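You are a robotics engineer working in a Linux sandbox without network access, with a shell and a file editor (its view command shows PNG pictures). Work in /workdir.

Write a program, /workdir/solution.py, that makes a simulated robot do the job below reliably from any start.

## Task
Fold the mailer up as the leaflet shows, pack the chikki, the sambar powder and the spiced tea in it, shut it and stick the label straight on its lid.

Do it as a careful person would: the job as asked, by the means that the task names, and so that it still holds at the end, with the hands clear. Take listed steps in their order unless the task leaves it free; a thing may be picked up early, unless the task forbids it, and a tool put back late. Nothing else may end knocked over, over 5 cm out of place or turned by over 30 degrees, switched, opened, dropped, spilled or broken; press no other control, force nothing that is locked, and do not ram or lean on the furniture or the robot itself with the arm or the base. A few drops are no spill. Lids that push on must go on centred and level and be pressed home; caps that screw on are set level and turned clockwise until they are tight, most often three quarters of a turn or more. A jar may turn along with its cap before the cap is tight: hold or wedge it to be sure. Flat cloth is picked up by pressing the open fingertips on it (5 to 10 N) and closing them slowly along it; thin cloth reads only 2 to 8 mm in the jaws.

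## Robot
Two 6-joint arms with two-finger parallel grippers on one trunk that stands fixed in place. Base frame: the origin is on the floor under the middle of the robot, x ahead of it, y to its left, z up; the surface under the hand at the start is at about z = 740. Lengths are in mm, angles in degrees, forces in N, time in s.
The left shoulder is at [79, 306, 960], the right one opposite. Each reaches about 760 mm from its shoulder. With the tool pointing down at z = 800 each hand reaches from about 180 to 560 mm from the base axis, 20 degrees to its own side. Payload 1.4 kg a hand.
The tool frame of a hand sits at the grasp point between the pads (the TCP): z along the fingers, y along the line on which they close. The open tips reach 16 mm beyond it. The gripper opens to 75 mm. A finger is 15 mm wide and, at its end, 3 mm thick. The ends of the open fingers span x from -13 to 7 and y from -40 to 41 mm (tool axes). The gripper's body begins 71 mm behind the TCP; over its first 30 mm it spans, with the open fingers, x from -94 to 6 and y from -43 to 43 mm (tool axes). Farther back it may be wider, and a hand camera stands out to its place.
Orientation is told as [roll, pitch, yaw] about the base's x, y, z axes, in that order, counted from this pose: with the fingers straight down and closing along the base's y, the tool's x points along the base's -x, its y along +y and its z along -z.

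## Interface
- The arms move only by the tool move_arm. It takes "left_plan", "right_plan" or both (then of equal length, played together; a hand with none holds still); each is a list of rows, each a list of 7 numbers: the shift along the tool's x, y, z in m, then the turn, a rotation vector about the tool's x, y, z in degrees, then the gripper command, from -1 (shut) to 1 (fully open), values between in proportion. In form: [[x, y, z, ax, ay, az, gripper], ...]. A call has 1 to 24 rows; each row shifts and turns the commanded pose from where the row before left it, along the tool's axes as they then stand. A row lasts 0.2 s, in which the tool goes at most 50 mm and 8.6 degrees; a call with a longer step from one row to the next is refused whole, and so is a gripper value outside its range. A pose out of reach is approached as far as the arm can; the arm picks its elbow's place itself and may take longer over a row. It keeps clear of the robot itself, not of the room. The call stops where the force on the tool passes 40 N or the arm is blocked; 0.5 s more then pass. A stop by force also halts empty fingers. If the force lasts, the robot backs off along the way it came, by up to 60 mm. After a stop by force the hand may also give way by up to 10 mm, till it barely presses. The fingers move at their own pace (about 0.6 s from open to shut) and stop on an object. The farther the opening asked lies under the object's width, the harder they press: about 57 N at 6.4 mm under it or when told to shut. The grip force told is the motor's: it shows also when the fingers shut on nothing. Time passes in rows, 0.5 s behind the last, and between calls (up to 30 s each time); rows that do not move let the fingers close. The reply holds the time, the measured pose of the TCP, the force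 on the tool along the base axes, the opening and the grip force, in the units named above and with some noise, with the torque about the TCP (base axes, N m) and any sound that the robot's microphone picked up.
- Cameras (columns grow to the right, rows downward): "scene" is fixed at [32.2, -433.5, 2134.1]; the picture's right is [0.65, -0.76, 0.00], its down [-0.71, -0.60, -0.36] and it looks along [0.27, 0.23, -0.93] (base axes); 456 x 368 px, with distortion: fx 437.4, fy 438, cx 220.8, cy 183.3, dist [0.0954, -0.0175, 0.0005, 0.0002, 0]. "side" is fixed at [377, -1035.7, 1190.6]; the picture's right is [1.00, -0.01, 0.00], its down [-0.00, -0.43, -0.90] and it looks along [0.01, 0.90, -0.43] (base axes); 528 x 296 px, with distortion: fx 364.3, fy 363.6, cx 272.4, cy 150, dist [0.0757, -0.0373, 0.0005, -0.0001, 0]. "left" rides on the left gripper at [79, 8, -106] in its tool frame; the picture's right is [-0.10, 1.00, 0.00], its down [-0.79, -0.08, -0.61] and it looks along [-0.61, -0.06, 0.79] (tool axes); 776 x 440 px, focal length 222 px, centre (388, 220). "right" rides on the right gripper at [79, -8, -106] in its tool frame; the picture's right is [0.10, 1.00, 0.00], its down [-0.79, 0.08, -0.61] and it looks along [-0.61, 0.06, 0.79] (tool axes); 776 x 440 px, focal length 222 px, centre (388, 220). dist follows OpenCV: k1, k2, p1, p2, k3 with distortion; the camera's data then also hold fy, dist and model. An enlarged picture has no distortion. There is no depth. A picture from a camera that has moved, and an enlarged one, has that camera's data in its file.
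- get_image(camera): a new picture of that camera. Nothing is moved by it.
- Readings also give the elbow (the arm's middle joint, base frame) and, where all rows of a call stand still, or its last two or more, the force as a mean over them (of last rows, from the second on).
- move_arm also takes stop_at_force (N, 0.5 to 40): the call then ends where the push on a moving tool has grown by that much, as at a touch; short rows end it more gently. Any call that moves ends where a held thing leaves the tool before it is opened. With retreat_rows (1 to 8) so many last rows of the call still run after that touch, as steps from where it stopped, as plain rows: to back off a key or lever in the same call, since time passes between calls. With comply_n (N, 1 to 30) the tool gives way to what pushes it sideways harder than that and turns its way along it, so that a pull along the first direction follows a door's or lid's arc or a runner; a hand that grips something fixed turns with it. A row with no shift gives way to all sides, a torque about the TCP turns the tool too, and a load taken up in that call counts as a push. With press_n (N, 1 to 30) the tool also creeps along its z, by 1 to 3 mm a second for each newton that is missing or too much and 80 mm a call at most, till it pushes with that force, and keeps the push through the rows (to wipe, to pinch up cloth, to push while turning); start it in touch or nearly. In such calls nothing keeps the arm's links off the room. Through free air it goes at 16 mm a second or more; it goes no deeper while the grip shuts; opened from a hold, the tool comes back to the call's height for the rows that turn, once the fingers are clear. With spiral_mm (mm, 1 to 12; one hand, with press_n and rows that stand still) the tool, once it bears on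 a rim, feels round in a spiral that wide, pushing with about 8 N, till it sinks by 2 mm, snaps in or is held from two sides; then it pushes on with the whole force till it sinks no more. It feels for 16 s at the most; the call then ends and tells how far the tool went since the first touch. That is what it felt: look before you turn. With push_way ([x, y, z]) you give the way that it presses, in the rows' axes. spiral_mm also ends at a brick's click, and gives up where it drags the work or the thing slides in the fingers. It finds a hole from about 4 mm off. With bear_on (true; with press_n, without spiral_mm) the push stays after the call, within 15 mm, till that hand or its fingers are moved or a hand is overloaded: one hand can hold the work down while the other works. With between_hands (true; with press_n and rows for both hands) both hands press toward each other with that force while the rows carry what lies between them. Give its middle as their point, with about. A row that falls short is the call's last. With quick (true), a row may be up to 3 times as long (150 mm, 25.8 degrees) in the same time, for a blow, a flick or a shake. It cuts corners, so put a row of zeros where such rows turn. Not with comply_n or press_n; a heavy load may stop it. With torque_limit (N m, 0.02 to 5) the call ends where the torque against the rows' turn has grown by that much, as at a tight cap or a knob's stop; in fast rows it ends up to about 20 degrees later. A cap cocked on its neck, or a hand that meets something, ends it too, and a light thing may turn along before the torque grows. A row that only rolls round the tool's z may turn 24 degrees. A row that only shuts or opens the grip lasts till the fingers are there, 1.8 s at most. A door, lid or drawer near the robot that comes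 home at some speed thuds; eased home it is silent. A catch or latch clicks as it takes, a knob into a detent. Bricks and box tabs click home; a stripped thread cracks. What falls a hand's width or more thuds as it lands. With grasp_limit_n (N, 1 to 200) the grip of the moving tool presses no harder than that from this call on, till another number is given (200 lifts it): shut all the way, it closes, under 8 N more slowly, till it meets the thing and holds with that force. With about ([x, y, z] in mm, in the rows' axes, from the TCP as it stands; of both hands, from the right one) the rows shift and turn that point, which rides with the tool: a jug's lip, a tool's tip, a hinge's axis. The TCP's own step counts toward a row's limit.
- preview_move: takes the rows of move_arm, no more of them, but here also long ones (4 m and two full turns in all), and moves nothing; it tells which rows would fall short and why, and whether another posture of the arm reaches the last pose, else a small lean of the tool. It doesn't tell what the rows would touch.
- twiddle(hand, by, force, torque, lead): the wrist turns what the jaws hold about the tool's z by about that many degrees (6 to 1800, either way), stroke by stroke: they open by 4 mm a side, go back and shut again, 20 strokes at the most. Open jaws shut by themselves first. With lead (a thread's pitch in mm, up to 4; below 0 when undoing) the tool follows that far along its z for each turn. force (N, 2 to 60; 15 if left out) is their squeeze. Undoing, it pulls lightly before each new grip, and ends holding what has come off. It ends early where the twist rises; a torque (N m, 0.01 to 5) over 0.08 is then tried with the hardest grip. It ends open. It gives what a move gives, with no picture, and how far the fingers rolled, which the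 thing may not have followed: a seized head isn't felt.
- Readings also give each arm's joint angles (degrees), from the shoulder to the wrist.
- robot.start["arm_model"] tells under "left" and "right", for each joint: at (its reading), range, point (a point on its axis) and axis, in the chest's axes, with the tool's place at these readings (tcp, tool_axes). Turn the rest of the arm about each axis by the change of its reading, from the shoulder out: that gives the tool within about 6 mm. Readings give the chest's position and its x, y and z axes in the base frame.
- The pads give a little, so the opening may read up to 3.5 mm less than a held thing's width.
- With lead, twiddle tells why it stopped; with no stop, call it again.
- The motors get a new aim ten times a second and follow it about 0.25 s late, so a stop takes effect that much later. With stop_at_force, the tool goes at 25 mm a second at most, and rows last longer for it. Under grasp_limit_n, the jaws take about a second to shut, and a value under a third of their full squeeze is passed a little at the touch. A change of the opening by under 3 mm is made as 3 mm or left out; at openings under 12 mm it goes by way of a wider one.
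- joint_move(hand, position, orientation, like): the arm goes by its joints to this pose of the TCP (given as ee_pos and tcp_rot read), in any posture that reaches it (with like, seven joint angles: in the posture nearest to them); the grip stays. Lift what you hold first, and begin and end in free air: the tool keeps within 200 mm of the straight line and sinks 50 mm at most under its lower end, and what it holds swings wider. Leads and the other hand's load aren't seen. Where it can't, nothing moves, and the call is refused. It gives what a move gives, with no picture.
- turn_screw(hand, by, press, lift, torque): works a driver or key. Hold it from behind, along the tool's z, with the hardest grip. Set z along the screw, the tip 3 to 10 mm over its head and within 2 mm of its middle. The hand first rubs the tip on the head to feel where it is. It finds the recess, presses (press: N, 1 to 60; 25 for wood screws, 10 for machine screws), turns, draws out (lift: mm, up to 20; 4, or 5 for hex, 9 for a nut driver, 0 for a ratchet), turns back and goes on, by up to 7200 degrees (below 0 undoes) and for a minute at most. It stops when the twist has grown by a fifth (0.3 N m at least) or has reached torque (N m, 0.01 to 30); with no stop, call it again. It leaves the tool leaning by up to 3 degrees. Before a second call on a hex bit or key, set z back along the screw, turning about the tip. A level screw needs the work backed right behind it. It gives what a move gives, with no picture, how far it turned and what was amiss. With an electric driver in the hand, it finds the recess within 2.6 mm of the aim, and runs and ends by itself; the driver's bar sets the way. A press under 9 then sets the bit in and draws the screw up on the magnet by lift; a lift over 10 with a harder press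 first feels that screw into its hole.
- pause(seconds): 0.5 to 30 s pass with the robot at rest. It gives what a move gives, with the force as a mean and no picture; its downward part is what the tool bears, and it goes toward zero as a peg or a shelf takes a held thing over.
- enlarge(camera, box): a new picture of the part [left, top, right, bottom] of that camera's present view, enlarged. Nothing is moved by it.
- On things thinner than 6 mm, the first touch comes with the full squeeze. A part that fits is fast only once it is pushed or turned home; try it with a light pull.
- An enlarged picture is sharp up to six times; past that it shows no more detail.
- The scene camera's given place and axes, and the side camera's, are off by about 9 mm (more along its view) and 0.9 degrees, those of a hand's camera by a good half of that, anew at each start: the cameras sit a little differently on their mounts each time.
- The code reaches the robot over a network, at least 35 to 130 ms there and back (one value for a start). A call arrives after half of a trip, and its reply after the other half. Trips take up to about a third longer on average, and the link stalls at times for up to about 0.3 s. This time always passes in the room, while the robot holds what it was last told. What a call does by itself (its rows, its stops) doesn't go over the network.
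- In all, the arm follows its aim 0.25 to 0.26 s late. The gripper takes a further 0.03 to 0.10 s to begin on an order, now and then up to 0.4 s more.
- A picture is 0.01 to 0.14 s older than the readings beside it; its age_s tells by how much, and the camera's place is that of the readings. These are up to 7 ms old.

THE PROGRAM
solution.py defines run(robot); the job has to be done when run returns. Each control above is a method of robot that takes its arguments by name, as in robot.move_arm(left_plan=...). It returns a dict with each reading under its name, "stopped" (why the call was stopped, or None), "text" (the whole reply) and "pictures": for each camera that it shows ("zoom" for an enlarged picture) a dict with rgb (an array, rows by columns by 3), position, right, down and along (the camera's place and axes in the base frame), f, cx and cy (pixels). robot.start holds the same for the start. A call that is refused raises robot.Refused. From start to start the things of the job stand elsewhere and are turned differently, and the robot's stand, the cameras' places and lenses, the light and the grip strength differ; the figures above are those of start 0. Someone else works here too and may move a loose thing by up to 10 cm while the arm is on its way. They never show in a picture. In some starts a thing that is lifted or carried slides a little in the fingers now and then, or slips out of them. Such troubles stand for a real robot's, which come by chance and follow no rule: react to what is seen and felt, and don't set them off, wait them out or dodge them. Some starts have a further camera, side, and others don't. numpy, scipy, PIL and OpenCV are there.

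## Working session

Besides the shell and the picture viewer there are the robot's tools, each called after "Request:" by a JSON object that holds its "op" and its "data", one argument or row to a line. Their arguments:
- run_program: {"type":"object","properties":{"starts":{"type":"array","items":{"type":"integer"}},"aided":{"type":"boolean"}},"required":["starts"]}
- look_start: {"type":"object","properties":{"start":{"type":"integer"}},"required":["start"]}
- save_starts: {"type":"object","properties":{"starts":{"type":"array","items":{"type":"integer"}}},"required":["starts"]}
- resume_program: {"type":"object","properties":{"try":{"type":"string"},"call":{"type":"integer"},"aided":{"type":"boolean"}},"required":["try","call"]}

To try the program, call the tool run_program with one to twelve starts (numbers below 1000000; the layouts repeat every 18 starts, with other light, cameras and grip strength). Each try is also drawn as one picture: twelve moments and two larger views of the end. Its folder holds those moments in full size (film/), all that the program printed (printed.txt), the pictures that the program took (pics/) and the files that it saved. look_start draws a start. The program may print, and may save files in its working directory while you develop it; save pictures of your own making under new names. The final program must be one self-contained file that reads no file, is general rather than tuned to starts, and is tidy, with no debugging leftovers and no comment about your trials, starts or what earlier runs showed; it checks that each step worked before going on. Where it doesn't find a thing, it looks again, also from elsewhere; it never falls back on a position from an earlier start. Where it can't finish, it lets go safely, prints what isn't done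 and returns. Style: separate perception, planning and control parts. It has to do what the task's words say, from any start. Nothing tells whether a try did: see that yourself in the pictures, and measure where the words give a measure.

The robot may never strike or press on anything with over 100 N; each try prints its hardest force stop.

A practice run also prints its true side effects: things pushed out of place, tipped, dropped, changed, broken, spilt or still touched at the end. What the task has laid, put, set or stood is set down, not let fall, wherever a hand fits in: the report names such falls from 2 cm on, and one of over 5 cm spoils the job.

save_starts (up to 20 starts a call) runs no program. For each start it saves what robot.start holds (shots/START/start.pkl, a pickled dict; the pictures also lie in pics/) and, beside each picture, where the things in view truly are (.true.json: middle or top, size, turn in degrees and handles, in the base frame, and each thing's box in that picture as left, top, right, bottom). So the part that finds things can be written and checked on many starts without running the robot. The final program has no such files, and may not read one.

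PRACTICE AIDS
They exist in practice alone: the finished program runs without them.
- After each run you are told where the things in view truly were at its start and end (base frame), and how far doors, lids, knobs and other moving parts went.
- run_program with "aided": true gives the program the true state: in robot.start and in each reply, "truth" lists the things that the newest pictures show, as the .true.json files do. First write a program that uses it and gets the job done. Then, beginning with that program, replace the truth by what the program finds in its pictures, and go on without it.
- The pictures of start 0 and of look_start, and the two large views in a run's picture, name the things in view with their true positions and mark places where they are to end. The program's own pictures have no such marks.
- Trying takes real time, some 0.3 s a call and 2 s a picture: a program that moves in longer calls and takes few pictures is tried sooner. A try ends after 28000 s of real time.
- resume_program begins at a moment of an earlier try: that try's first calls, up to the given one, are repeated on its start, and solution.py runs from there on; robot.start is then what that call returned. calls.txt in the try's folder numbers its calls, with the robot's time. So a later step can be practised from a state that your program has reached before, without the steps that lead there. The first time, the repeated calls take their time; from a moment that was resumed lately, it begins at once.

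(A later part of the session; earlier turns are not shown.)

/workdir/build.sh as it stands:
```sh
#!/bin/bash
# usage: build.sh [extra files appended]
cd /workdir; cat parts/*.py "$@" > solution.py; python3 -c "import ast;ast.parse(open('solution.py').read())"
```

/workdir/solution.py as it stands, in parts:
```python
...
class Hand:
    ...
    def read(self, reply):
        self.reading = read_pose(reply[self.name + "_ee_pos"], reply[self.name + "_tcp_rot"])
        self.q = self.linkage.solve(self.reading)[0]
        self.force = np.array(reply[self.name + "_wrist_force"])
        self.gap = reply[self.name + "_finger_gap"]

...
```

```bash
cd /workdir && ./build.sh dev/log.py && wc -l solution.py parts/* && python3 -c "import ast;ast.parse(open('solution.py').read())" && cat dev/log.py
```

```text
  3383 solution.py
   118 parts/10_geometry.py
    77 parts/15_mailer.py
   126 parts/20_kinematics.py
    49 parts/25_shapes.py
   104 parts/30_camera.py
   101 parts/32_sketch.py
   161 parts/34_belief.py
   186 parts/36_things.py
   216 parts/38_scene.py
   118 parts/40_room.py
   152 parts/42_aims.py
   572 parts/44_manoeuvres.py
   190 parts/46_layout.py
   141 parts/50_control.py
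   288 parts/55_crew.py
   203 parts/60_things.py
   202 parts/62_walls.py
   157 parts/64_lid.py
    98 parts/70_job.py
  6642 total


# ---------------------------------------------------------------- development logging
import pickle, time, traceback
np.set_printoptions(precision=1,suppress=True,linewidth=200)
LOGF=open('log.txt','w'); DATA=[]; TANG={}; TRUE={}; CREW=[None]; RB=[None]; FAKE=False; STOP_AFTER=None
def P(*a): print(*a,file=LOGF,flush=True)
_print=print
def print(*a,**k):
    if k: return _print(*a,**k)
    _print('!!! #%d'%RB[0].n,*a,file=LOGF,flush=True); NT[0]+=1
    if NT[0]>MAXT: raise Halt()
NT=[0]; MAXT=6; MAXCLOCK=1500
class Halt(BaseException): pass
TNAMES={'mailer front wall':'front','mailer back wall':'back','mailer lid':'lid','mailer tuck flap':'flap'}
for s_,w_ in ((1,'right'),(-1,'left')):
    TNAMES.update({f'mailer {w_} front ear':('front ear',s_),f'mailer {w_} back ear':('back ear',s_),f'mailer {w_} outer wall':('outer',s_),f'mailer {w_} wall top':('top',s_),f'mailer {w_} inner wall':('inner',s_),f'mailer {w_} lid wing':('wing',s_),f'mailer {w_} wing':('wing',s_)})
def short(k): return k if isinstance(k,str) else ''.join(str(w)[0] for w in k[0].split())+('+-'[k[1]<0] if k[0]!='thing' else str(k[1]))
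def xyz(F): return '(%.0f %.0f %.0f)'%(F[0,3],F[1,3],heading(F[:,0]))
class Count:
    def __init__(s,robot): s.r,s.n,s.start,s.Refused,s.clock=robot,0,robot.start,robot.Refused,0; s.upd(robot.start)
    def upd(s,r):
        s.clock=r.get('clock',s.clock)
        for t in r.get('truth',[]):
            TRUE[t['name']]=t
            if t['name'] in TNAMES and 'now' in t: TANG[TNAMES[t['name']]]=t['now']
    def __getattr__(s,k):
        def f(**a):
            if s.clock>MAXCLOCK: raise Halt()
            s.n+=1; r=getattr(s.r,k)(**a); s.upd(r)
            if r.get('stopped'): P('#%d'%s.n,'STOP',k,[x for x in a if 'plan' in x],r['stopped'][:150])
            for l in r.get('text','').split('\n'):
                if 'heard' in l or 'now the measured' in l: P('#%d'%s.n,'TEXT',l[:150])
            return r
        return f
def shape(names=None):
    c=CREW[0]; t=TRUE.get('mailer'); o='E'+xyz(c.frame)+(' T(%.0f %.0f %.0f t%s)'%(*t['centre'][:2],t['yaw'],t['tilt']) if t else '')
    return o+' '+' '.join('%s=%d/%d'%(short(k),round(v),round(TANG.get(k,0))) for k,v in c.angles.items() if (k in names if names is not None else abs(v)>2.5 or abs(TANG.get(k,0))>2.5) or abs(v-TANG.get(k,v))>7)
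def thing(n):
    t=TRUE.get(n); return '%s T(%.0f %.0f %.0f y%.0f t%s)'%(n[:6],*t['centre'],t['yaw'],t.get('tilt')) if t else ''
def brief(v):
    if isinstance(v,tuple): return '('+','.join(map(brief,v))+')'
    if isinstance(v,np.ndarray) and v.shape==(3,3): return 't%d>%d,c%d'%(round(np.degrees(np.arccos(np.clip(-v[2,2],-1,1)))),round(heading(-v[:,2])),round(heading(v[:,0])))
    if isinstance(v,np.ndarray) and v.shape==(4,4): return xyz(v)
    return str(v)
def limits(m,F,blocks,other):
    o=[]
    for a,ch in m.stages():
        q,mar=m.hand.errors.reading_for(a.into(F).tcp); d=Room(F,{**m.angles,**ch},blocks,other,m.touched).eases(arm_balls(m.hand.errors,q,a.gap),m.working); lim=Linkage.LIMITS
        j=np.minimum(q-lim[:,0],lim[:,1]-q); d['J%d'%(j.argmin()+1) if j.min()<=mar+0.01 else 'reach']=(mar-3)/11; n=min(d,key=d.get); o.append('%.1f%s'%(d[n],short(n)))
    return ' '.join(o)
def wrap_(owner,name,after=None,before=None):
    f=getattr(owner,name) if owner else globals()[name]
    def g(*a,**k):
        if before: before(*a,**k)
        r=f(*a,**k)
        if after: after(r,*a,**k)
        return r
    setattr(owner,name,g) if owner else globals().__setitem__(name,g)
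def arg(x): return x.name[0].upper() if isinstance(x,Hand) else short(x) if isinstance(x,(str,tuple)) and len(x) and isinstance(x[0],str) else type(x).__name__ if isinstance(x,Manoeuvre) else ''
for n_ in 'survey calibrate seek_carton pick_up set_down shove drag start_panel fold_front fold_back fold_ear raise_side roll_side seat_side fold_on_lid roll_wing shut_lid take_label lay_label smooth_label stick_label'.split():
    wrap_(None,n_,before=lambda c,*a,n=n_,**k:P('== #%d t%.0f cpu%.0f'%(RB[0].n,RB[0].clock,time.process_time()),n,*[arg(x) for x in a]),
          after=lambda r,c,*a,n=n_,**k:P('   ->',*([thing('label')] if 'label' in n else [thing(x) for x in CARTONS] if n in('pick_up','set_down','seek_carton') else [shape()])))
wrap_(None,'survey',after=lambda r,c:P('   things',*['%s%s %s'%(n[:6],xyz(b.frame),thing(n)) for n,b in c.scene.cartons.items()],'feeder',xyz(c.scene.feeder),thing('label feeder'),'edge',xyz(c.scene.ground.edge),'leaflet',c.scene.leaflet and xyz(c.scene.leaflet.frame)))
wrap_(None,'choose_place',after=lambda r,st,*a:remoteness(r,a[0])>1 and P('   place',xyz(r),*['%s%s %.2f'%(type(m).__name__[:6],m.hand.name[0].upper(),e) for x in st for e,m in [best_of(x,r,a[3])] if e<0.6]))
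wrap_(None,'plan_shove',after=lambda r,h,F,*a:P('   plan_shove',r and (xyz(F@r[0].move),[(n.spot[:2],brief(n.variant)) for n in r])))
wrap_(None,'best_of',after=lambda r,ms,F,bl:isinstance(r[1],Carry) and P('   carry',r[1].hand.name[0].upper(),'%.2f'%r[0],brief(r[1].variant),limits(r[1],F,bl,None)))
wrap_(None,'route',after=lambda r,*a,**k:r[1]<12 and P('   route room %.0f'%r[1],len(r[0])))
wrap_(Crew,'choose',after=lambda r,c,m,o=None:P('   choose',type(m).__name__,m.hand.name[0].upper(),'%.2f'%r,brief(m.variant),limits(m,c.frame,c.scene.blocks(),o) if r<0.6 else ''))
wrap_(Crew,'recover',after=lambda r,c:P('   recovered',shape()))
wrap_(Crew,'park',before=lambda c,h,*a:P('   park',h.name[0].upper()))
wrap_(Crew,'__init__',after=lambda r,c,*a:CREW.__setitem__(0,c))
wrap_(Crew,'grip',after=lambda r,c,h,*a,**k:P('   #%d grip %.1f'%(RB[0].n,h.gap)))
def went(r,c,h,*aims,**k):
    e=c.miss(h,aims[-1]); F=h.force@c.frame[:3,:3]
    P('     #%d go %s'%(RB[0].n,h.name[0].upper()),aims[-1].place,'e',e,'trim',h.trim,'F',F,'g%.1f'%h.gap,' '.join('%s=%d'%(short(k),round(v)) for k,v in TANG.items() if abs(v-LAST.get(k,0))>1.5)); LAST.update({k:v for k,v in TANG.items() if abs(v-LAST.get(k,0))>1.5})
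LAST={}
wrap_(Crew,'go',after=went)
def before_fit(s,shot,guesses=()):
    DATA.append(dict(n=RB[0].n,cam=shot.hand.name,values=s.belief.values.copy(),cov=np.float32(s.belief.covariance),postures=[h.errors.posture for h in s.hands],q=[h.q for h in s.hands],gaps=[h.gap for h in s.hands],palettes={h.name:v for h,v in s.palettes.items()},guesses=list(guesses),ang=dict(TANG),truth=dict(TRUE)))
    s.was=apply(inverse(s.frame)@shot.hand.tcp,(0,0,16))
def after_fit(r,s,shot,guesses=()):
    P('    #%d look %s %s q%.2f/%d'%(RB[0].n,shot.hand.name[0].upper(),r,s.quality,s.points),'d',apply(inverse(s.frame)@shot.hand.tcp,(0,0,16))-s.was,shape(guesses[0] if guesses else ()))
    sk=Fit(s.belief,shot.view,shot.hand.errors,shot.camera).sketch(); im=np.clip(shot.view.rgb,0,255).astype(np.uint8).copy()
    for p,q in zip(sk.pixels,sk.matches()): cv2.circle(im,(int(p[0]*4),int(p[1]*4)),4,(0,255,0) if q>.4 else (255,0,0),-1,shift=2)
    cv2.putText(im,'%d %s %.2f'%(RB[0].n,shot.hand.name,s.quality),(5,430),0,0.6,(255,255,0),2); cv2.imwrite('look_%04d_%s.jpg'%(RB[0].n,shot.hand.name[0]),im[...,::-1])
wrap_(Scene,'fit',after=after_fit,before=before_fit)
wrap_(Scene,'find_carton',after=lambda r,s,sg,n,*a,**k:P('    find',r,n,xyz(s.cartons[n].frame) if r else '',thing(n)))
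wrap_(Scene,'sharpen_carton',after=lambda r,s,n:P('    sharpen',r,xyz(s.cartons[n].frame),thing(n)))
wrap_(Scene,'find_label',after=lambda r,s,*a:P('    label %.2f'%r[1],xyz(r[0]),thing('label')))
class Pk(pickle.Pickler):
    def persistent_id(s,o):
        if isinstance(o,type) and globals().get(o.__name__) is o and o.__module__==Crew.__module__: return 'C'+o.__name__
        if o is RB[0]: return 'robot'
        if isinstance(o,Shot) or (isinstance(o,dict) and 'left_ee_pos' in o): return 'none'
        if isinstance(o,tuple) and len(o)==3 and isinstance(o[0],list) and isinstance(o[1],np.ndarray) and isinstance(o[2],list): return 'none'
        if isinstance(o,Ground) and not s.whole: return 'ground'
def dump(o,f,whole=False):
    with open(f,'wb') as h: p=Pk(h); p.whole=whole; p.dump(o)
def load(f,ground=None):
    u=type('U',(pickle.Unpickler,),{'persistent_load':lambda s,i:{'robot':RB[0],'none':None,'ground':ground}[i] if i[0]!='C' else globals()[i[1:]]})
    return u(open(f,'rb')).load()
def restore(run,n):
    c=load('/workdir/runs/%s/ck_%d.pkl'%(run,n),load('/workdir/runs/%s/ck_ground.pkl'%run)); b=c.scene.belief
    for eye,part in b.part.items(): eye.values=b.values[part[0]:part[-1]+1]
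    CREW[0]=c; RB[0].n=n; c.motion.reply=RB[0].start; return c
def checkpoint(c,*a,**k):
    import os
    if c.scene.surveyed:
        if not os.path.exists('ck_ground.pkl'): dump(c.scene.ground,'ck_ground.pkl',True)
        dump(c,'ck_%d.pkl'%RB[0].n)
for n_ in 'move_carton shove drag start_panel fold_front fold_back fold_ear raise_side roll_side seat_side raise_lid fold_wing fold_flap roll_wing shut_lid stick_label'.split(): wrap_(None,n_,before=checkpoint)
_run=run; RESUME=None; TWEAK=lambda robot:None
def run(robot):
    RB[0]=Count(robot); TWEAK(robot); pickle.dump({k:v for k,v in robot.start.items()},open('start.pkl','wb'))
    if STOP_AFTER:
        for k in list(STEPS)[STOP_AFTER:]: del STEPS[k]
    try:
        if RESUME: RESUME[2](restore(*RESUME[:2]))
        else: _run(RB[0])
    except Halt: P('HALT')
    except Exception: P('CRASH',traceback.format_exc()[-1200:])
    P('END #%d t%.0f cpu%.0f'%(RB[0].n,RB[0].clock,time.process_time()),shape(),thing('label'),*[thing(x) for x in CARTONS])
    pickle.dump(DATA,open('data.pkl','wb'))
```

```bash
cd /workdir && cat parts/70_job* parts/62_walls*
```

```text
# ============================================================================
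# The job, in the leaflet's order
# ============================================================================

def fold(crew, what, name, wanted, enough, action, *arguments):
    """Repeats an action till a crease stands at the wanted angle."""
    crew.ensure(what, lambda: crew.angles[name] > wanted, lambda: action(crew, *arguments), 3,
                lambda: crew.angles[name] > enough)


def find_everything(crew):
    crew.ensure("finding the things", lambda: crew.scene.surveyed, lambda: survey(crew), 2)


def fold_front_and_back(crew):
    move_for(crew, foresee_front_and_back(*crew.hands), 0.1)
    for side in SIDES:
        fold(crew, "starting a side wall", ("inner", side), 7, 4, start_panel, ("inner", side))
    fold(crew, "starting the front wall", "front", 8, 5, start_panel, "front")
    fold(crew, "folding the front wall", "front", 80.5, 70, fold_front)
    fold(crew, "starting the back wall", "back", 9, 6, start_panel, "back")
    fold(crew, "folding the back wall", "back", 62, 54, fold_back)


def fold_ears(crew):
    move_for(crew, foresee_sides(*crew.hands, crew.angles), 0.3)
    for hand in (crew.right, crew.left):
        for name in ears(-hand.sign):
            fold(crew, "folding an ear", name, 62, 54, fold_ear, hand, name)


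def fold_sides(crew):
    for hand in (crew.right, crew.left):
        side = -hand.sign

        def roll():
            fold(crew, "raising a side wall", ("outer", side), 35, 25, raise_side, hand)
            roll_side(crew, hand)

        crew.ensure("rolling a side wall", lambda: rolled(crew.angles, side), roll)
    for force, hand in itertools.product((13, 22), crew.hands):
        if crew.motion.clicks < 4:
            crew.attempt("seating a side wall", lambda: seat_side(crew, hand, force))


def pack_cartons(crew):
    scene = crew.scene
    crew.depth = 50
    move_for(crew, foresee_lid(*crew.hands, crew.angles), 0.1)
    for name in BERTHS:
        def packed():
            block = scene.cartons.get(name)
            if block and (np.abs(crew.local(block.frame)[:2, 3]) < (85, 50)).all():
                scene.packed[name] = Block(shifted(crew.local(scene.cartons.pop(name).frame), EZ * CARD), block.size)
            return name in scene.packed

        def targets(_):
            return berths(name, scene.cartons[name].size, scene.packed.values())

        crew.ensure(f"packing the {name}", packed, lambda: move_carton(crew, name, targets, in_box=True), 8)


def close_lid(crew):
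    fold(crew, "raising the lid", "lid", -10, -20, raise_lid)
    for hand in (crew.right, crew.left):
        fold(crew, "folding a wing", ("wing", -hand.sign), 45, 25, fold_wing, hand)
        fold(crew, "folding a wing on", ("wing", -hand.sign), 85, 80, roll_wing, hand)
    fold(crew, "folding the flap", "flap", 52, 42, fold_flap)
    fold(crew, "shutting the lid", "lid", 83, 80, shut_lid)


def label_lid(crew):
    crew.scene.label_margin = 0
    crew.ensure("sticking the label on", lambda: crew.scene.label is not None, lambda: stick_label(crew), 2)
    skew = wrap(heading(crew.scene.label[:, 0]), 180)
    if abs(skew) > 5:
        raise Unfinished(f"the label is {abs(skew):.0f} degrees askew")


STEPS = {"find the things": find_everything, "fold the front and back walls": fold_front_and_back,
         "fold the ears": fold_ears, "fold the side walls": fold_sides, "pack the cartons": pack_cartons,
         "shut the lid": close_lid, "stick the label straight on the lid": label_lid}


def run(robot):
    crew, left_to_do = Crew(robot), list(STEPS)
    try:
        while left_to_do:
            STEPS[left_to_do[0]](crew)
            left_to_do.pop(0)
    except Unfinished as what:
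        print(f"Failed: {what}. Not done: {'; '.join(left_to_do)}.")
    if crew.carry is not None:
        crew.carry.variant = (*crew.carry.variant[:4], crew.carry.source)
        crew.attempt("putting a carton back", lambda: set_down(crew, in_box=False))
    crew.stand_clear()


# ============================================================================
# Control: folding the walls
# ============================================================================

def rolled(angles, side):
    return angles["outer", side] > 82 and sum(angles[name] for name in strip(side)) > 255


def start_panel(crew, name):
    """Bends a flat panel so far that a finger gets at it."""
    lever = crew.engage(make_room(crew, *[Lever(hand, crew.angles, name) for hand in crew.hands]))
    hand, aim, wide, tight, force = lever.hand, lever.aim, lever.span + 8, lever.span - 14, 20
    crew.approach(hand, lambda: aim(0, wide, wide, up=30))
    for squeeze in (14, 15, 17):
        crew.go(hand, aim(0, wide, wide, up=10), gain=vec(0.7, 0.7, 0))
        crew.go(hand, aim(0, wide, wide), aim(0, wide, wide, 6, pinning=0), aim(0, wide, wide, force, pinning=0.6), step=4)
        crew.go(hand, *[aim(0, lever.span, tight, force, pinning=0.7, pull=3)] * 6, grasp_limit_n=squeeze)
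        if abs(hand.gap - lever.span + 0.5) < 3.5 or squeeze > 16:
            break
        crew.insist(hand, aim(0, lever.span, hand.gap + 4, 6), aim(0, wide, wide, up=4), step=20)
        lever.rest, force = lever.rest + 0.7, force + 2  # the pinning finger has slid, or the other one has stuck
    require(hand.gap > lever.span - 8, "the fingers shut on nothing")
    span, tilts, hand.trim = hand.gap, np.linspace(0, lever.top, int(lever.top / 3) + 2)[1:], np.zeros(3)
    shares = np.interp(tilts, (30, 45), (1, 0.85))
    way = [aim(tilt, span, tight, force * share, pull=lever.pull * share) for tilt, share in zip(tilts, shares)]
    crew.strain(hand, aim(0, span, tight, force, pinning=0.8, pull=lever.pull), *way)
    crew.wait(lever.hold)
    tilt, free = lever.top / 2 + 4, min(hand.gap + 10, 75)
    crew.go(hand, aim(tilt, span, tight, force, pull=lever.pull / 2), aim(tilt, span, free, 0.7 * force),
            aim(tilt, span, free, 6), step=20, may_stop=True)
    crew.insist(hand, aim(tilt, span, free, up=8), aim(0, span, free, up=60), step=20)
    expected = dict.fromkeys([name] + ["base"] * (name == "back"), 0.3 * (lever.top - 7))
    crew.scene.expect({lever.panel.parent: 0} if name[0] == "inner" else {}, 1, 5)
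    crew.inspect(hand, expected, 7, crew.short_of(expected))


def fold_front(crew):
    hand, angles = crew.right, crew.angles
    holder = Press(crew.left, angles, [(x, 85, CARD) for x in (-20, -50)], ["table"] + NAMES,
                   [stance(180, lean) for lean in (-40, -30, -20)], 75)
    push = crew.engage(make_room(crew, PushOver(hand, angles)), holder)

    def at_edge(drive=0, load=0.0, out=0, up=0):
        return push.aim(angles["front"], min(push.WIDTH * sind(angles["front"]), 22), drive, load, out, up)

    def driving(angle):
        over = np.interp(angle, (50, 90), (min(push.WIDTH * sind(start), 22), 18))
        return push.aim(angle, over, np.interp(angle, (10, 30, 60, 90), (6, 4, 1, 0)))

    crew.approach(hand, lambda: at_edge(out=14, up=40))
    start = angles["front"]
    crew.go(hand, at_edge(out=12, up=10), gain=0.8)
    crew.go(hand, at_edge(out=12), at_edge(out=12).pressing(2), step=5)
    if start < 40:
        crew.go(hand, at_edge().but(push=(0, 3, -2)), at_edge(5, 0.3), step=4)
    stops = [start] + [angle for angle in (30, 50, 70, 90, 108, 122, 133) if angle > start + 5] + [push.TOP] * 2
    for a, b in zip(stops, stops[1:]):
        crew.go(hand, *map(driving, np.linspace(a, b, 5)[1:]), gain=0.6)
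    crew.wait(5)
    crew.ease_off(hand, *[push.aim(90 + (push.TOP - 90) * part, 18, 0, part) for part in np.linspace(1, 0, 5)])
    crew.go(hand, push.aim(80, 18, 0, 0), push.aim(80, 18, 0, 0, up=50))
    crew.scene.expect({("front ear", side): -4 for side in SIDES}, 7)
    expected = {"front": spring_back(push.TOP)}
    crew.inspect(hand, expected, 6, crew.short_of(expected))


def fold_back(crew):
    scene, angles = crew.scene, crew.angles
    lift = make_room(crew, *[LiftBack(hand, angles) for hand in crew.hands])
    hand, bias = lift.hand, 0.0
    crew.engage(lift, Straddle(crew.other(hand), angles), 16)

    def lead(start, end, slant, load=1.0, gain=0.7):
        """Leads the wall to a shape, sees with the other hand's camera how far it falls short, and tells that."""
        nonlocal bias
        aims = [lift.aim(shape, slant, 0, load) for shape in np.linspace(start, end, 5)[1:]]
        blocked = crew.strain(hand, *aims)
        require(hand.gap > 1, "the wing has slipped out")
        if blocked:
            return 0
        back, lid = (placed(name, lift.shape(*end))[:3, 2] for name in ("back", "lid"))
        twist = turn_of(crew.local(hand.tcp)[:3, :3] @ aims[-1].rotation.T)[0]
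        felt = end[0] + np.degrees((crew.miss(hand, aims[-1]) - lid * np.radians(twist) * 48) @ back / 62.7)
        scene.expect_lid(felt + bias, end[0] + end[1] + twist, {lift.wing: end[2], "front": 93, "base": 0})
        if scene.look(crew.other(hand)):
            bias = angles["back"] - felt
        hand.trim = (hand.trim + gain * back * np.radians(end[0] - angles["back"]) * 62.7).clip(-18, 18)
        return end[0] - angles["back"]

    scene.expect({name: angles[name] for name in ("back", "lid")}, 5)
    crew.approach(hand, lambda: lift.ready(55).moved(EZ * 10))
    crew.go(hand, lift.ready(44), gain=0.8)
    crew.go(hand, lift.ready(), gain=0.8)
    now, slant = (angles["back"], angles["lid"], lift.FOLD), lift.variant[0]
    for index, shapes in enumerate(lift.lifts):
        if index:
            crew.wait(2)
            hand.trim *= 0.3
            lead(now, (spring_back(now[0]) + 2, now[1] / 2, lift.FOLD), slant, 0.2, 0)
            now, hand.trim = (angles["back"] - 2, angles["lid"], lift.FOLD), np.zeros(3)
            slants = np.r_[slant, np.linspace(slant, lift.variant[index], 5), lift.variant[index]]
            crew.go(hand, *[lift.aim(now, each, 14, 0) for each in slants])
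        slant = lift.variant[index]
        crew.grip(hand, lift.aim(now, slant, 0, 0), rows=3)
        for shape in shapes:
            short, now = lead(now, shape, slant), shape
    if short > 3:
        lead(now, now, slant)
    crew.wait(5)
    way = np.linspace((*now, 1), (*lift.END, 0), 8)[1:]
    crew.ease_off(hand, *[lift.aim(each[:3], slant, 0, each[3]) for each in way])
    crew.insist(hand, *[lift.aim(lift.END, slant, 34, 0)] * 3, lift.aim(lift.END, slant, 34, 0, 50))
    scene.expect({lift.wing: 10, "front": crew.before["front"]}, 6)
    crew.inspect(hand, {"back": lift.END[0] - 4, "lid": lift.END[1]})


def fold_ear(crew, hand, name):
    side, angles = -hand.sign, crew.angles
    holder = Press(crew.other(hand), angles, [(-side * 140, y, CARD) for y in (-40, 0, 40)], ["table"] + strip(-side))
    fold = crew.engage(make_room(crew, EarFold(hand, angles, name)), holder)
    top = fold.variant[2]

    def bent(angle, gap=0, out=0):
        return fold.aim(gap, out, fold.shape(angle))

    crew.approach(hand, lambda: fold.ready(26, 50))
    crew.go(hand, fold.ready(26, 35), gain=0.8)
    crew.go(hand, fold.ready(26), gain=0.5, step=20)
    crew.grip(hand, fold.ready(0), rows=3)
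    crew.go(hand, *map(bent, np.linspace(fold.start(), top, 22)[1:]), turn=7)
    require(hand.gap > 1, "the ear has slipped out")
    axis = placed(fold.wall, fold.shape(0))[:3, :3] @ PANELS[name].axis
    lag = turn_of(bent(top).rotation @ crew.local(hand.tcp)[:3, :3].T) @ axis
    if np.linalg.norm(crew.miss(hand, bent(top))) < 8:
        crew.go(hand, *[bent(top + lag.clip(0, 6))] * 3)
    crew.wait(4)
    rest = spring_back(top) + 2
    crew.go(hand, *map(bent, np.linspace(top, rest, 9)[1:]), turn=7)
    crew.insist(hand, *[bent(rest, 22)] * 3, bent(rest, 22, 50))
    crew.inspect(hand, {name: rest}, 5)


def side_holder(crew, hand, rolling):
    """How the other hand holds the mailer while this one works on its side wall."""
    other, side, angles = crew.other(hand), -hand.sign, crew.angles
    if rolled(angles, -side):
        return WallGrip(other, angles), 12
    if rolling:
        return EarGrip(other, angles, ("back ear", -side)), 14
    return Press(other, angles, [(-side * x, y, CARD) for x in (10, 40) for y in (-15, 15)], ["table", "base"]), 17


def raise_side(crew, hand):
    scoop = crew.engage(make_room(crew, Scoop(hand, crew.angles)), *side_holder(crew, hand, False))

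    def way(a, b):
        return [scoop.aim(scoop.shape(*each)) for each in np.linspace(a, b, 5)[1:]]

    crew.approach(hand, lambda: scoop.under(255, 40))
    low = np.clip(30 * sind(crew.angles["inner", scoop.side]) - 1.5, 2.5, 6)  # half way between table and card
    crew.go(hand, scoop.under(245, 12), gain=0.8)
    crew.go(hand, scoop.under(240, low), gain=0.6)
    deepest, held = scoop.under(218, low), scoop.aim(scoop.shape(*scoop.WAY[0]))
    crew.go(hand, deepest.but(push=-EX * scoop.side), step=6)
    crew.go(hand, *[deepest.toward(held, part) for part in (0.25, 0.5, 0.75)])
    crew.grip(hand, held, rows=3)
    for a, b in zip(scoop.WAY, scoop.WAY[1:]):
        crew.go(hand, *way(a, b), gain=0.5, step=20)
    require(hand.gap > 1, "the wall has slipped out")
    crew.wait(3)
    crew.go(hand, *way(scoop.WAY[-1], scoop.END), step=20)
    rest = scoop.shape(*scoop.END)
    crew.insist(hand, *[scoop.aim(rest, 25)] * 3, scoop.aim(rest, 25, 45))
    crew.inspect(hand, rest, 7)


def roll_side(crew, hand):
    """The fingers shut on the wall while they bear down on it: that draws its tabs into their slots."""
    roll = crew.engage(make_room(crew, Roll(hand, crew.angles)), *side_holder(crew, hand, True))
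    crew.approach(hand, lambda: roll.ready(25))
    crew.go(hand, roll.ready(12), gain=0.8)
    for each in roll.way():
        stop = crew.insist(hand, roll.aim(*each), gain=0.5 if each[0] < 110 else vec(0, 0, 0.5), step=10)
        require(not stop, stop)
    crew.insist(hand, *[roll.aim(*roll.WAY[-1]).on_point((0, 0, 16)).but(gap=0)] * 4)
    require(5 < hand.gap < 14, "the wall isn't between the fingers")
    crew.wait(2)
    crew.withdraw(hand, 80)
    sprung = dict(zip(strip(roll.side), (51, 38, 65)))
    crew.inspect(hand, dict.fromkeys(strip(roll.side), 90), 4, [sprung])


def seat_side(crew, hand, force):
    """Presses a rolled wall down, so that its tabs click home."""
    side = -hand.sign
    press = Press(hand, crew.angles, [(side * WALL_X, -10, WALL_TOP)], walls(side))
    crew.engage(press)
    crew.take_hold(press, force)
    crew.release(hand)
    crew.inspect(hand, dict.fromkeys(strip(side), 90), 4)
```

```bash
cd /workdir && cat parts/50_control* parts/55_crew*
```

```text
# ============================================================================
# Control: the arms
# ============================================================================

def spaced(start, aims, step, turn):
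    """The way through some aims, cut into rows of at most this step and turn."""
    rows = []
    for goal in aims:
        change = difference(start.tcp, goal.tcp)
        count = max(np.linalg.norm(change[:3]) / step, np.linalg.norm(change[3:]) / turn,
                    np.linalg.norm(goal.push - start.push) / 2.5, abs(goal.gap - start.gap) / max(step, 8), 0.1)
        count = int(np.ceil(count))
        rows += [start.toward(goal, (i + 1) / count) for i in range(count)]
        start = goal
    return rows


class Hand:
    """One arm: what it reads, what it was told, and where its fingers truly are."""

    FRICTION = vec(0.15, 0.4, 0.35, 0.2, 0.22, 0.15)  # how far each joint trails its command
    STIFFNESS = vec(80, 80, 80, 11, 11, 11) * 1000 * np.pi / 180  # N mm a degree

    def __init__(self, name, start):
        self.name, self.sign = name, 1 if name == "left" else -1
        self.linkage = Linkage(start["arm_model"][name], np.array(start["chest position"]))
        self.read(start)
        self.errors = Errors(self.linkage, inverse(self.reading) @ camera_pose(start["pictures"][name]))
        self.restart(self.gap)
        self.trim = np.zeros(3)  # added to its aims, against what it was found to miss them by
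        self.hold = self.load = None  # how it holds the mailer; points of what it carries, in the tool's frame

    def read(self, reply):
        self.reading = read_pose(reply[self.name + "_ee_pos"], reply[self.name + "_tcp_rot"])
        self.q = self.linkage.solve(self.reading)[0]
        self.force = np.array(reply[self.name + "_wrist_force"])
        self.gap = reply[self.name + "_finger_gap"]

    def restart(self, gap):
        """Takes the measured pose as the commanded one."""
        tcp = self.tcp
        self.aim = Aim(tcp[:3, 3], tcp[:3, :3], gap, (0, 0, 0))
        self.command, self.aim_q, self.lead, self.behind = self.reading, self.q, np.zeros(6), False

    def rebase(self):
        """Puts the aim where the standing command truly leads, after the errors have been estimated anew."""
        tcp = self.errors.true_tcp(self.aim_q)
        self.aim = self.aim.but(place=apply(tcp, self.aim.on), rotation=tcp[:3, :3])

    @property
    def tcp(self):
        return self.errors.true_tcp(self.q)

    def camera(self):
        return self.tcp @ self.errors.true_mount()

    def balls(self):
        return arm_balls(self.errors, self.q, self.gap)

    def balls_at(self, aim):
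        return arm_balls(self.errors, self.errors.reading_for(aim.tcp)[0], aim.gap)

    def margin(self, aim):
        return self.errors.reading_for(aim.tcp)[1]

    def row(self, aim):
        """The row that reaches an aim: each joint leads by its friction and by its share of the push."""
        q = self.linkage.within_range(self.errors.reading_for(aim.tcp)[0], aim.on)
        self.lead = np.clip(self.lead + 3 * (q - self.aim_q), -self.FRICTION, self.FRICTION)
        _, points, axes = self.linkage.chain(q)
        strain = np.cross(axes, aim.place - points) @ aim.push / self.STIFFNESS
        limits = self.linkage.LIMITS
        command = self.linkage.forward(np.clip(q + self.lead + strain, limits[:, 0] + 0.7, limits[:, 1] - 0.7))
        step = difference(self.command, command)
        excess = max(np.linalg.norm(step[:3]) / 49, np.linalg.norm(step[3:]) / 8.4, 1)
        step, self.behind = step / excess, excess > 1
        self.command, self.aim, self.aim_q = self.command @ nudge(step), aim, q
        return [*(step[:3] / 1000).tolist(), *step[3:].tolist(), float(np.clip(aim.gap / 37.5 - 1, -1, 1))]


class Motion:
    """Moves the hands along ways given as aims in the base frame."""

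    def __init__(self, robot):
        self.robot = robot
        self.left, self.right = Hand("left", robot.start), Hand("right", robot.start)
        self.hands = (self.left, self.right)
        self.reply, self.clicks = robot.start, 0

    def take(self, reply):
        for hand in self.hands:
            hand.read(reply)
        self.clicks += sum(line.count("click") for line in reply["text"].splitlines() if "heard" in line)
        self.reply = reply
        return reply

    def play(self, ways, **options):
        """Plays rows for one hand or both; tells why it stopped, if it did."""
        length = max(len(way) for way in ways.values())
        for start in range(0, length, 24):
            plans = {}
            for hand, way in ways.items():
                rows = (way + [way[-1]] * length)[start:min(length, start + 24)]
                plans[hand.name + "_plan"] = [hand.row(aim) for aim in rows]
            reply = self.take(self.robot.move_arm(**plans, **options))
            if reply["stopped"] or "now the measured one" in reply["text"]:
                self.start_over(self.hands if reply["stopped"] else ways, ways)
                return reply["stopped"] or "a pose was out of reach"
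        if any(hand.behind for hand in ways):
            return self.play({hand: [hand.aim] * 3 for hand in ways}, **options)
        return None

    def start_over(self, stopped, moving):
        """After a stop the commands are the measured poses; an idle hand that holds the mailer pushes again."""
        holding = {hand: hand.aim for hand in stopped if hand.hold is not None and hand not in moving}
        for hand in stopped:
            hand.restart(hand.aim.gap)
        if holding and not any(hand.hold for hand in moving):
            self.play({hand: spaced(hand.aim, [aim], 20, 5) for hand, aim in holding.items()})

    def go(self, hand, aims, step=35, turn=6, **options):
        return self.play({hand: spaced(hand.aim, aims, step, turn)}, **options)

    def travel(self, hand, postures, aim, **options):
        """Goes through these postures by the joints, so that the wrist never meets its stops, and ends at an aim."""
        frames = [hand.errors.true_tcp(q) for q in joint_way([hand.aim_q] + postures, 10)[:-1]]
        gaps = np.interp(np.linspace(0, 1, len(frames)), (0.3, 0.7), (hand.aim.gap, aim.gap))
        way = [Aim(frame[:3, 3], frame[:3, :3], gap, (0, 0, 0)) for frame, gap in zip(frames, gaps)]
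        return self.go(hand, way + [aim], 45, 8, **options)

    def resync(self, hand):
        """Where the robot has led a hand off its way, takes it to the commanded pose; it must be in free air."""
        off = difference(hand.reading, hand.command)
        if np.linalg.norm(off[:3]) > 9 or np.linalg.norm(off[3:]) > 4:
            try:
                self.take(self.robot.joint_move(hand=hand.name, position=hand.command[:3, 3].tolist(),
                                                orientation=[float(a) for a in told_angles(hand.command)]))
            except self.robot.Refused:
                hand.restart(hand.aim.gap)
                return "the arm doesn't get to its aim"
        return self.reply["stopped"]


# ============================================================================
# Control: what the two hands do in any step
# ============================================================================

VIEWS = [(310, 150, 0), (360, 300, 18), (400, 130, 25), (300, 400, 5)]  # x, y and pitch of the hands for an overview


class Trouble(Exception):
    """Something in a step didn't go as planned."""


class Unfinished(Exception):
    """A step couldn't be done."""


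def require(condition, trouble):
    if not condition:
        raise Trouble(trouble)


class Crew:
    """The two hands at the mailer. Their aims are given in its frame."""

    def __init__(self, robot):
        self.robot, self.motion = robot, Motion(robot)
        self.left, self.right = self.hands = self.motion.hands
        self.scene = Scene(robot, self.hands)
        self.frame, self.angles = self.scene.frame, self.scene.angles
        self.before, self.guesses = {}, []  # the mailer's shape before the present manoeuvre, and some that it may leave
        self.place = self.needed = None  # where the mailer is to lie, and the balls of the arms at work there
        self.depth = 95  # how far behind the table's edge it has to lie
        self.immovable = set()  # the cartons that couldn't be moved aside
        self.carry = None  # the manoeuvre of a hand that holds a carton

    def other(self, hand):
        return self.right if hand is self.left else self.left

    def local(self, thing):
        """A pose or an aim of the base frame in the mailer's."""
        return thing.into(inverse(self.frame)) if isinstance(thing, Aim) else inverse(self.frame) @ thing

    def here(self, hand):
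        """The aim that a hand stands at, without its push."""
        return self.local(hand.aim).moved(-hand.trim).pressing(0)

    def miss(self, hand, aim):
        return apply(self.local(hand.tcp), aim.on) - aim.place

    def wait(self, seconds):
        self.motion.take(self.robot.pause(seconds=seconds))

    # ---- moving

    def go(self, hand, *aims, gain=0.0, may_stop=False, **options):
        """Goes through some aims; a share of what the last is missed by is made up for from then on."""
        way = [aim.moved(hand.trim).into(self.frame) for aim in aims]
        gap = arm_gap(self.other(hand).balls(), np.array([hand.balls_at(aim) for aim in way[::-3]]))
        require(may_stop or gap > -5, "the arms would meet")
        stop = self.motion.go(hand, way, **options)
        require(may_stop or not stop, stop)
        hand.trim = (hand.trim - gain * self.miss(hand, aims[-1])).clip(-16, 16) * (not stop)
        return stop

    def strain(self, hand, *aims):
        """As go; but it is no trouble if the arm can't give all of the push. Tells whether it couldn't."""
        stop = self.go(hand, *aims, may_stop=True)
        require(not stop or "blocked" in stop, stop)
        return bool(stop)

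    def insist(self, hand, *aims, **options):
        """As go; but where the fingers only lose touch with something, it starts again. Tells of other stops."""
        for _ in range(3):
            trim = hand.trim
            stop = self.go(hand, *aims, may_stop=True, **options)
            if not stop or "left the tool" not in stop:
                return stop
            hand.trim = trim
        return None

    def ease_off(self, hand, *aims, **options):
        """Goes back through some aims, and on the way stops making up for what was missed."""
        trim, hand.trim = hand.trim, np.zeros(3)
        self.go(hand, *[aim.moved(trim * part) for aim, part in zip(aims, np.linspace(1, 0, len(aims)))], **options)

    def together(self, ways, step=20, turn=5):
        """Both hands go through as many aims each, in step."""
        rows, last = {hand: [] for hand in ways}, {hand: hand.aim for hand in ways}
        for goals in zip(*ways.values()):
            goals = {hand: goal.moved(hand.trim).into(self.frame) for hand, goal in zip(ways, goals)}
            count = max(len(spaced(last[hand], [goal], step, turn)) for hand, goal in goals.items())
            for hand, goal in goals.items():
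                rows[hand] += [last[hand].toward(goal, (i + 1) / count) for i in range(count)]
            last = goals
        stop = self.motion.play(rows)
        require(not stop, stop)

    def grip(self, hand, aim, least=1.0, rows=4, **options):
        """Shuts the fingers, which must stop on something."""
        self.go(hand, *[aim] * rows, **options)
        require(hand.gap > least, "the fingers shut on nothing")

    def swing(self, hand, aim, make_way=True):
        """Goes to an aim through free air, round whatever is in the way."""
        self.release(hand)
        goal, other = aim.into(self.frame), self.other(hand)
        if make_way:
            self.make_way(other, hand.balls_at(goal))
        room = Room(self.frame, self.angles, self.scene.blocks(), other.balls())
        way, _ = route(room, hand.errors, hand.aim_q, hand.errors.reading_for(goal.tcp)[0],
                       max(goal.gap, hand.gap), hand.load)
        hand.trim = np.zeros(3)
        options = {"grasp_limit_n": 200} if hand.load is None else {}
        stop = self.motion.travel(hand, way, goal, **options) or self.motion.resync(hand)
        require(not stop, stop)

    def make_way(self, hand, balls):
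        if hand.hold is None and arm_gap(hand.balls(), balls) < 40:
            self.park(hand, balls)

    def park(self, hand, balls=None):
        """Takes a hand to its own side of the mailer, from where its camera sees it, and clear of some balls."""
        x, y = self.frame[:2, 3]
        room = Room(self.frame, self.angles, self.scene.blocks(), self.other(hand).balls() if balls is None else balls)
        aims = [Aim((np.clip(x - 10, 320, 400), hand.sign * (np.clip(hand.sign * y + 230, 200, 400) + out), 875 + up),
                    rot(EX * hand.sign * -15) @ stance(90 * hand.sign), hand.aim.gap)
                for out, up in ((0, 0), (60, 30), (130, 50), (220, 60), (300, 60))]
        self.swing(hand, self.local(max(aims, key=lambda aim: min(room.gap(hand.balls_at(aim)), 45))), make_way=False)

    # ---- looking

    def look(self, hand, guesses=()):
        require(self.scene.look(hand, guesses) is not False, "the mailer isn't where it was")

    def approach(self, hand, aim):
        """Swings to an aim, given as a function, and looks; again if what it depends on has moved."""
        for _ in range(3):
            goal = aim().into(self.frame)
            self.swing(hand, aim())
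            self.look(hand)
            if np.linalg.norm(aim().into(self.frame).place - goal.place) < 15:
                return
        raise Trouble("the mailer keeps moving")

    def inspect(self, hand, expected, spread=8, failures=()):
        """Looks at what a manoeuvre has done to some creases; from farther off too if they don't show.

        failures: other angles that it may have left.
        """
        self.scene.expect(expected, spread)
        self.motion.resync(hand)
        if not self.scene.look(hand, failures) or min(map(self.scene.belief.spread, expected)) > 0.6 * spread:
            self.park(hand)
            self.look(hand, failures)

    def short_of(self, expected):
        """Shapes that the present manoeuvre leaves if it does nothing, too little or too much."""
        return between(self.before, expected, (0, 0.35, 0.7, 1.3))

    def overview(self, x, y, pitch):
        """Shots of both cameras from high above the table."""
        for hand in self.hands:
            goal = Aim((x, hand.sign * y, 988), rot(EY * -pitch) @ FINGERS_DOWN, 75 if hand.load is None else 0)
            self.swing(hand, self.local(goal), make_way=False)
        return [self.scene.snap(hand) for hand in self.hands]

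    # ---- holding the mailer

    def choose(self, manoeuvre, other_arm=None):
        ease = manoeuvre.choose(self.frame, self.scene.blocks(), other_arm)
        require(ease > -0.7, "there is no room for the hand")
        return ease

    def engage(self, manoeuvre, holder=None, force=17, other_arm=None):
        """Readies a manoeuvre: its hand is freed, and the other one holds the mailer or keeps out of the way."""
        self.choose(manoeuvre, other_arm)
        self.release(manoeuvre.hand)
        other, sweep, shapes = self.other(manoeuvre.hand), manoeuvre.sweep(self.frame), manoeuvre.shapes()
        self.before, self.guesses = dict(self.angles), between(self.angles, shapes[-1], np.linspace(0, 1, 7))
        if holder is None:
            self.release(other)
            self.make_way(other, sweep)
        elif not self.still_holds(holder, sweep, shapes):
            self.release(other)
            holder.changes = shapes
            self.choose(holder, sweep)
            self.take_hold(holder, force)
        return manoeuvre

    def still_holds(self, holder, sweep, shapes):
        """Whether a hand holds the mailer in this way already, and can stay through a manoeuvre."""
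        hand = holder.hand
        rooms = [Room(self.frame, {**self.angles, **shape}, (), sweep, holder.touched) for shape in shapes]
        return (type(hand.hold) is type(holder) and hand.hold.touched == holder.touched
                and all(min(room.eases(hand.balls(), holder.working).values()) > 0.5 for room in rooms))

    def take_hold(self, holder, force):
        take = {Press: self.press, Straddle: self.straddle, EarGrip: self.hold_ear, WallGrip: self.hold_wall}
        take[type(holder)](holder.hand, holder, force)
        holder.hand.hold = holder

    def press(self, hand, press, force):
        aim = press.aim()
        if aim.place[2] > 10:
            self.approach(hand, lambda: aim.backed(35))
        else:
            self.swing(hand, aim.backed(35))
        self.go(hand, aim.moved(EZ * 8), gain=0.8)
        self.go(hand, aim, aim.pressing(force), step=4)

    def straddle(self, hand, straddle, force):
        self.approach(hand, lambda: straddle.aim(-45, 115, 75))
        self.go(hand, straddle.aim(-45, 40, 75), step=30)
        self.go(hand, straddle.aim(-50, 8, 75), straddle.aim(-52, 0, 75, 3), step=8)
        self.go(hand, straddle.aim(-57, 0, 30, 3), *[straddle.aim(-59, 0, 0, 3)] * 3, straddle.aim(-59, 0, 0, force),
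                step=15)
        require(hand.gap > 1, "the fingers shut on nothing")
        self.scene.expect({"base": 0}, 1, 6)

    def hold_ear(self, hand, grip, force):
        self.approach(hand, lambda: grip.aim(22, 50))
        self.go(hand, grip.aim(22, 30), gain=0.8)
        self.go(hand, grip.aim(22), gain=0.5)
        self.grip(hand, grip.aim(0))
        way = zip(np.linspace(self.angles[grip.wall], 91, 6), np.linspace(3, force, 6))
        self.go(hand, *[grip.aim(0, 0, {grip.wall: angle}).pressing(share) for angle, share in way])
        self.scene.expect({grip.wall: 90}, 2)

    def hold_wall(self, hand, grip, force):
        self.approach(hand, lambda: grip.aim(32, 50))
        self.go(hand, grip.aim(32, 32), gain=0.8)
        self.go(hand, grip.aim(32), gain=0.5)
        self.grip(hand, grip.aim(0), 5)
        self.go(hand, grip.aim(0).pressing(force))

    def release(self, hand):
        if hand.hold is not None:
            self.withdraw(hand, hand.hold.leeway)

    def withdraw(self, hand, distance):
        """Ends a hand's push, lets go of the mailer if it grips it, and draws back along its fingers."""
        aim, hand.hold = self.here(hand), None
        way = [aim]
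        if hand.load is None and 1 < hand.gap < 70 and (hand.gap < 15 or hand.gap > aim.gap + 0.8):
            aim = aim.but(gap=min(hand.gap + 22, 75))
            way += [aim] * 3
        self.insist(hand, *way, aim.moved(EZ * 2), aim.moved(EZ * 5), aim.moved(EZ * 5).backed(distance))

    # ---- checking

    def attempt(self, what, action):
        try:
            action()
        except Trouble as trouble:
            print(f"{what}: {trouble}")
            self.recover()

    def ensure(self, what, done, action, tries=3, enough=None):
        """Acts till a step is seen to be done. If it never is, goes on only if what was reached is enough."""
        for _ in range(tries):
            if done():
                return
            self.attempt(what, action)
        if not (enough or done)():
            raise Unfinished(what)

    def stand_clear(self):
        """Takes both hands off whatever they touch, and to the sides."""
        for hand in sorted(self.hands, key=lambda each: each.hold is not None):
            room = Room(self.frame, self.angles, self.scene.blocks())
            if hand.hold is not None or room.gap(hand.balls()) < 12:
                self.withdraw(hand, 70)
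        for hand in self.hands:
            try:
                self.park(hand)
            except Trouble:
                self.withdraw(hand, 50)

    def recover(self):
        """Stands clear, and looks at the mailer afresh."""
        self.stand_clear()
        self.scene.belief.loosen(10, 4, 8)
        if not all([self.scene.look(hand, self.guesses) for hand in self.hands]):
            try:
                self.scene.seek_mailer(self.overview(*VIEWS[0]), self.scene.belief.values[3] + np.r_[-60:61:4], 200)
            except Trouble:
                self.stand_clear()
```

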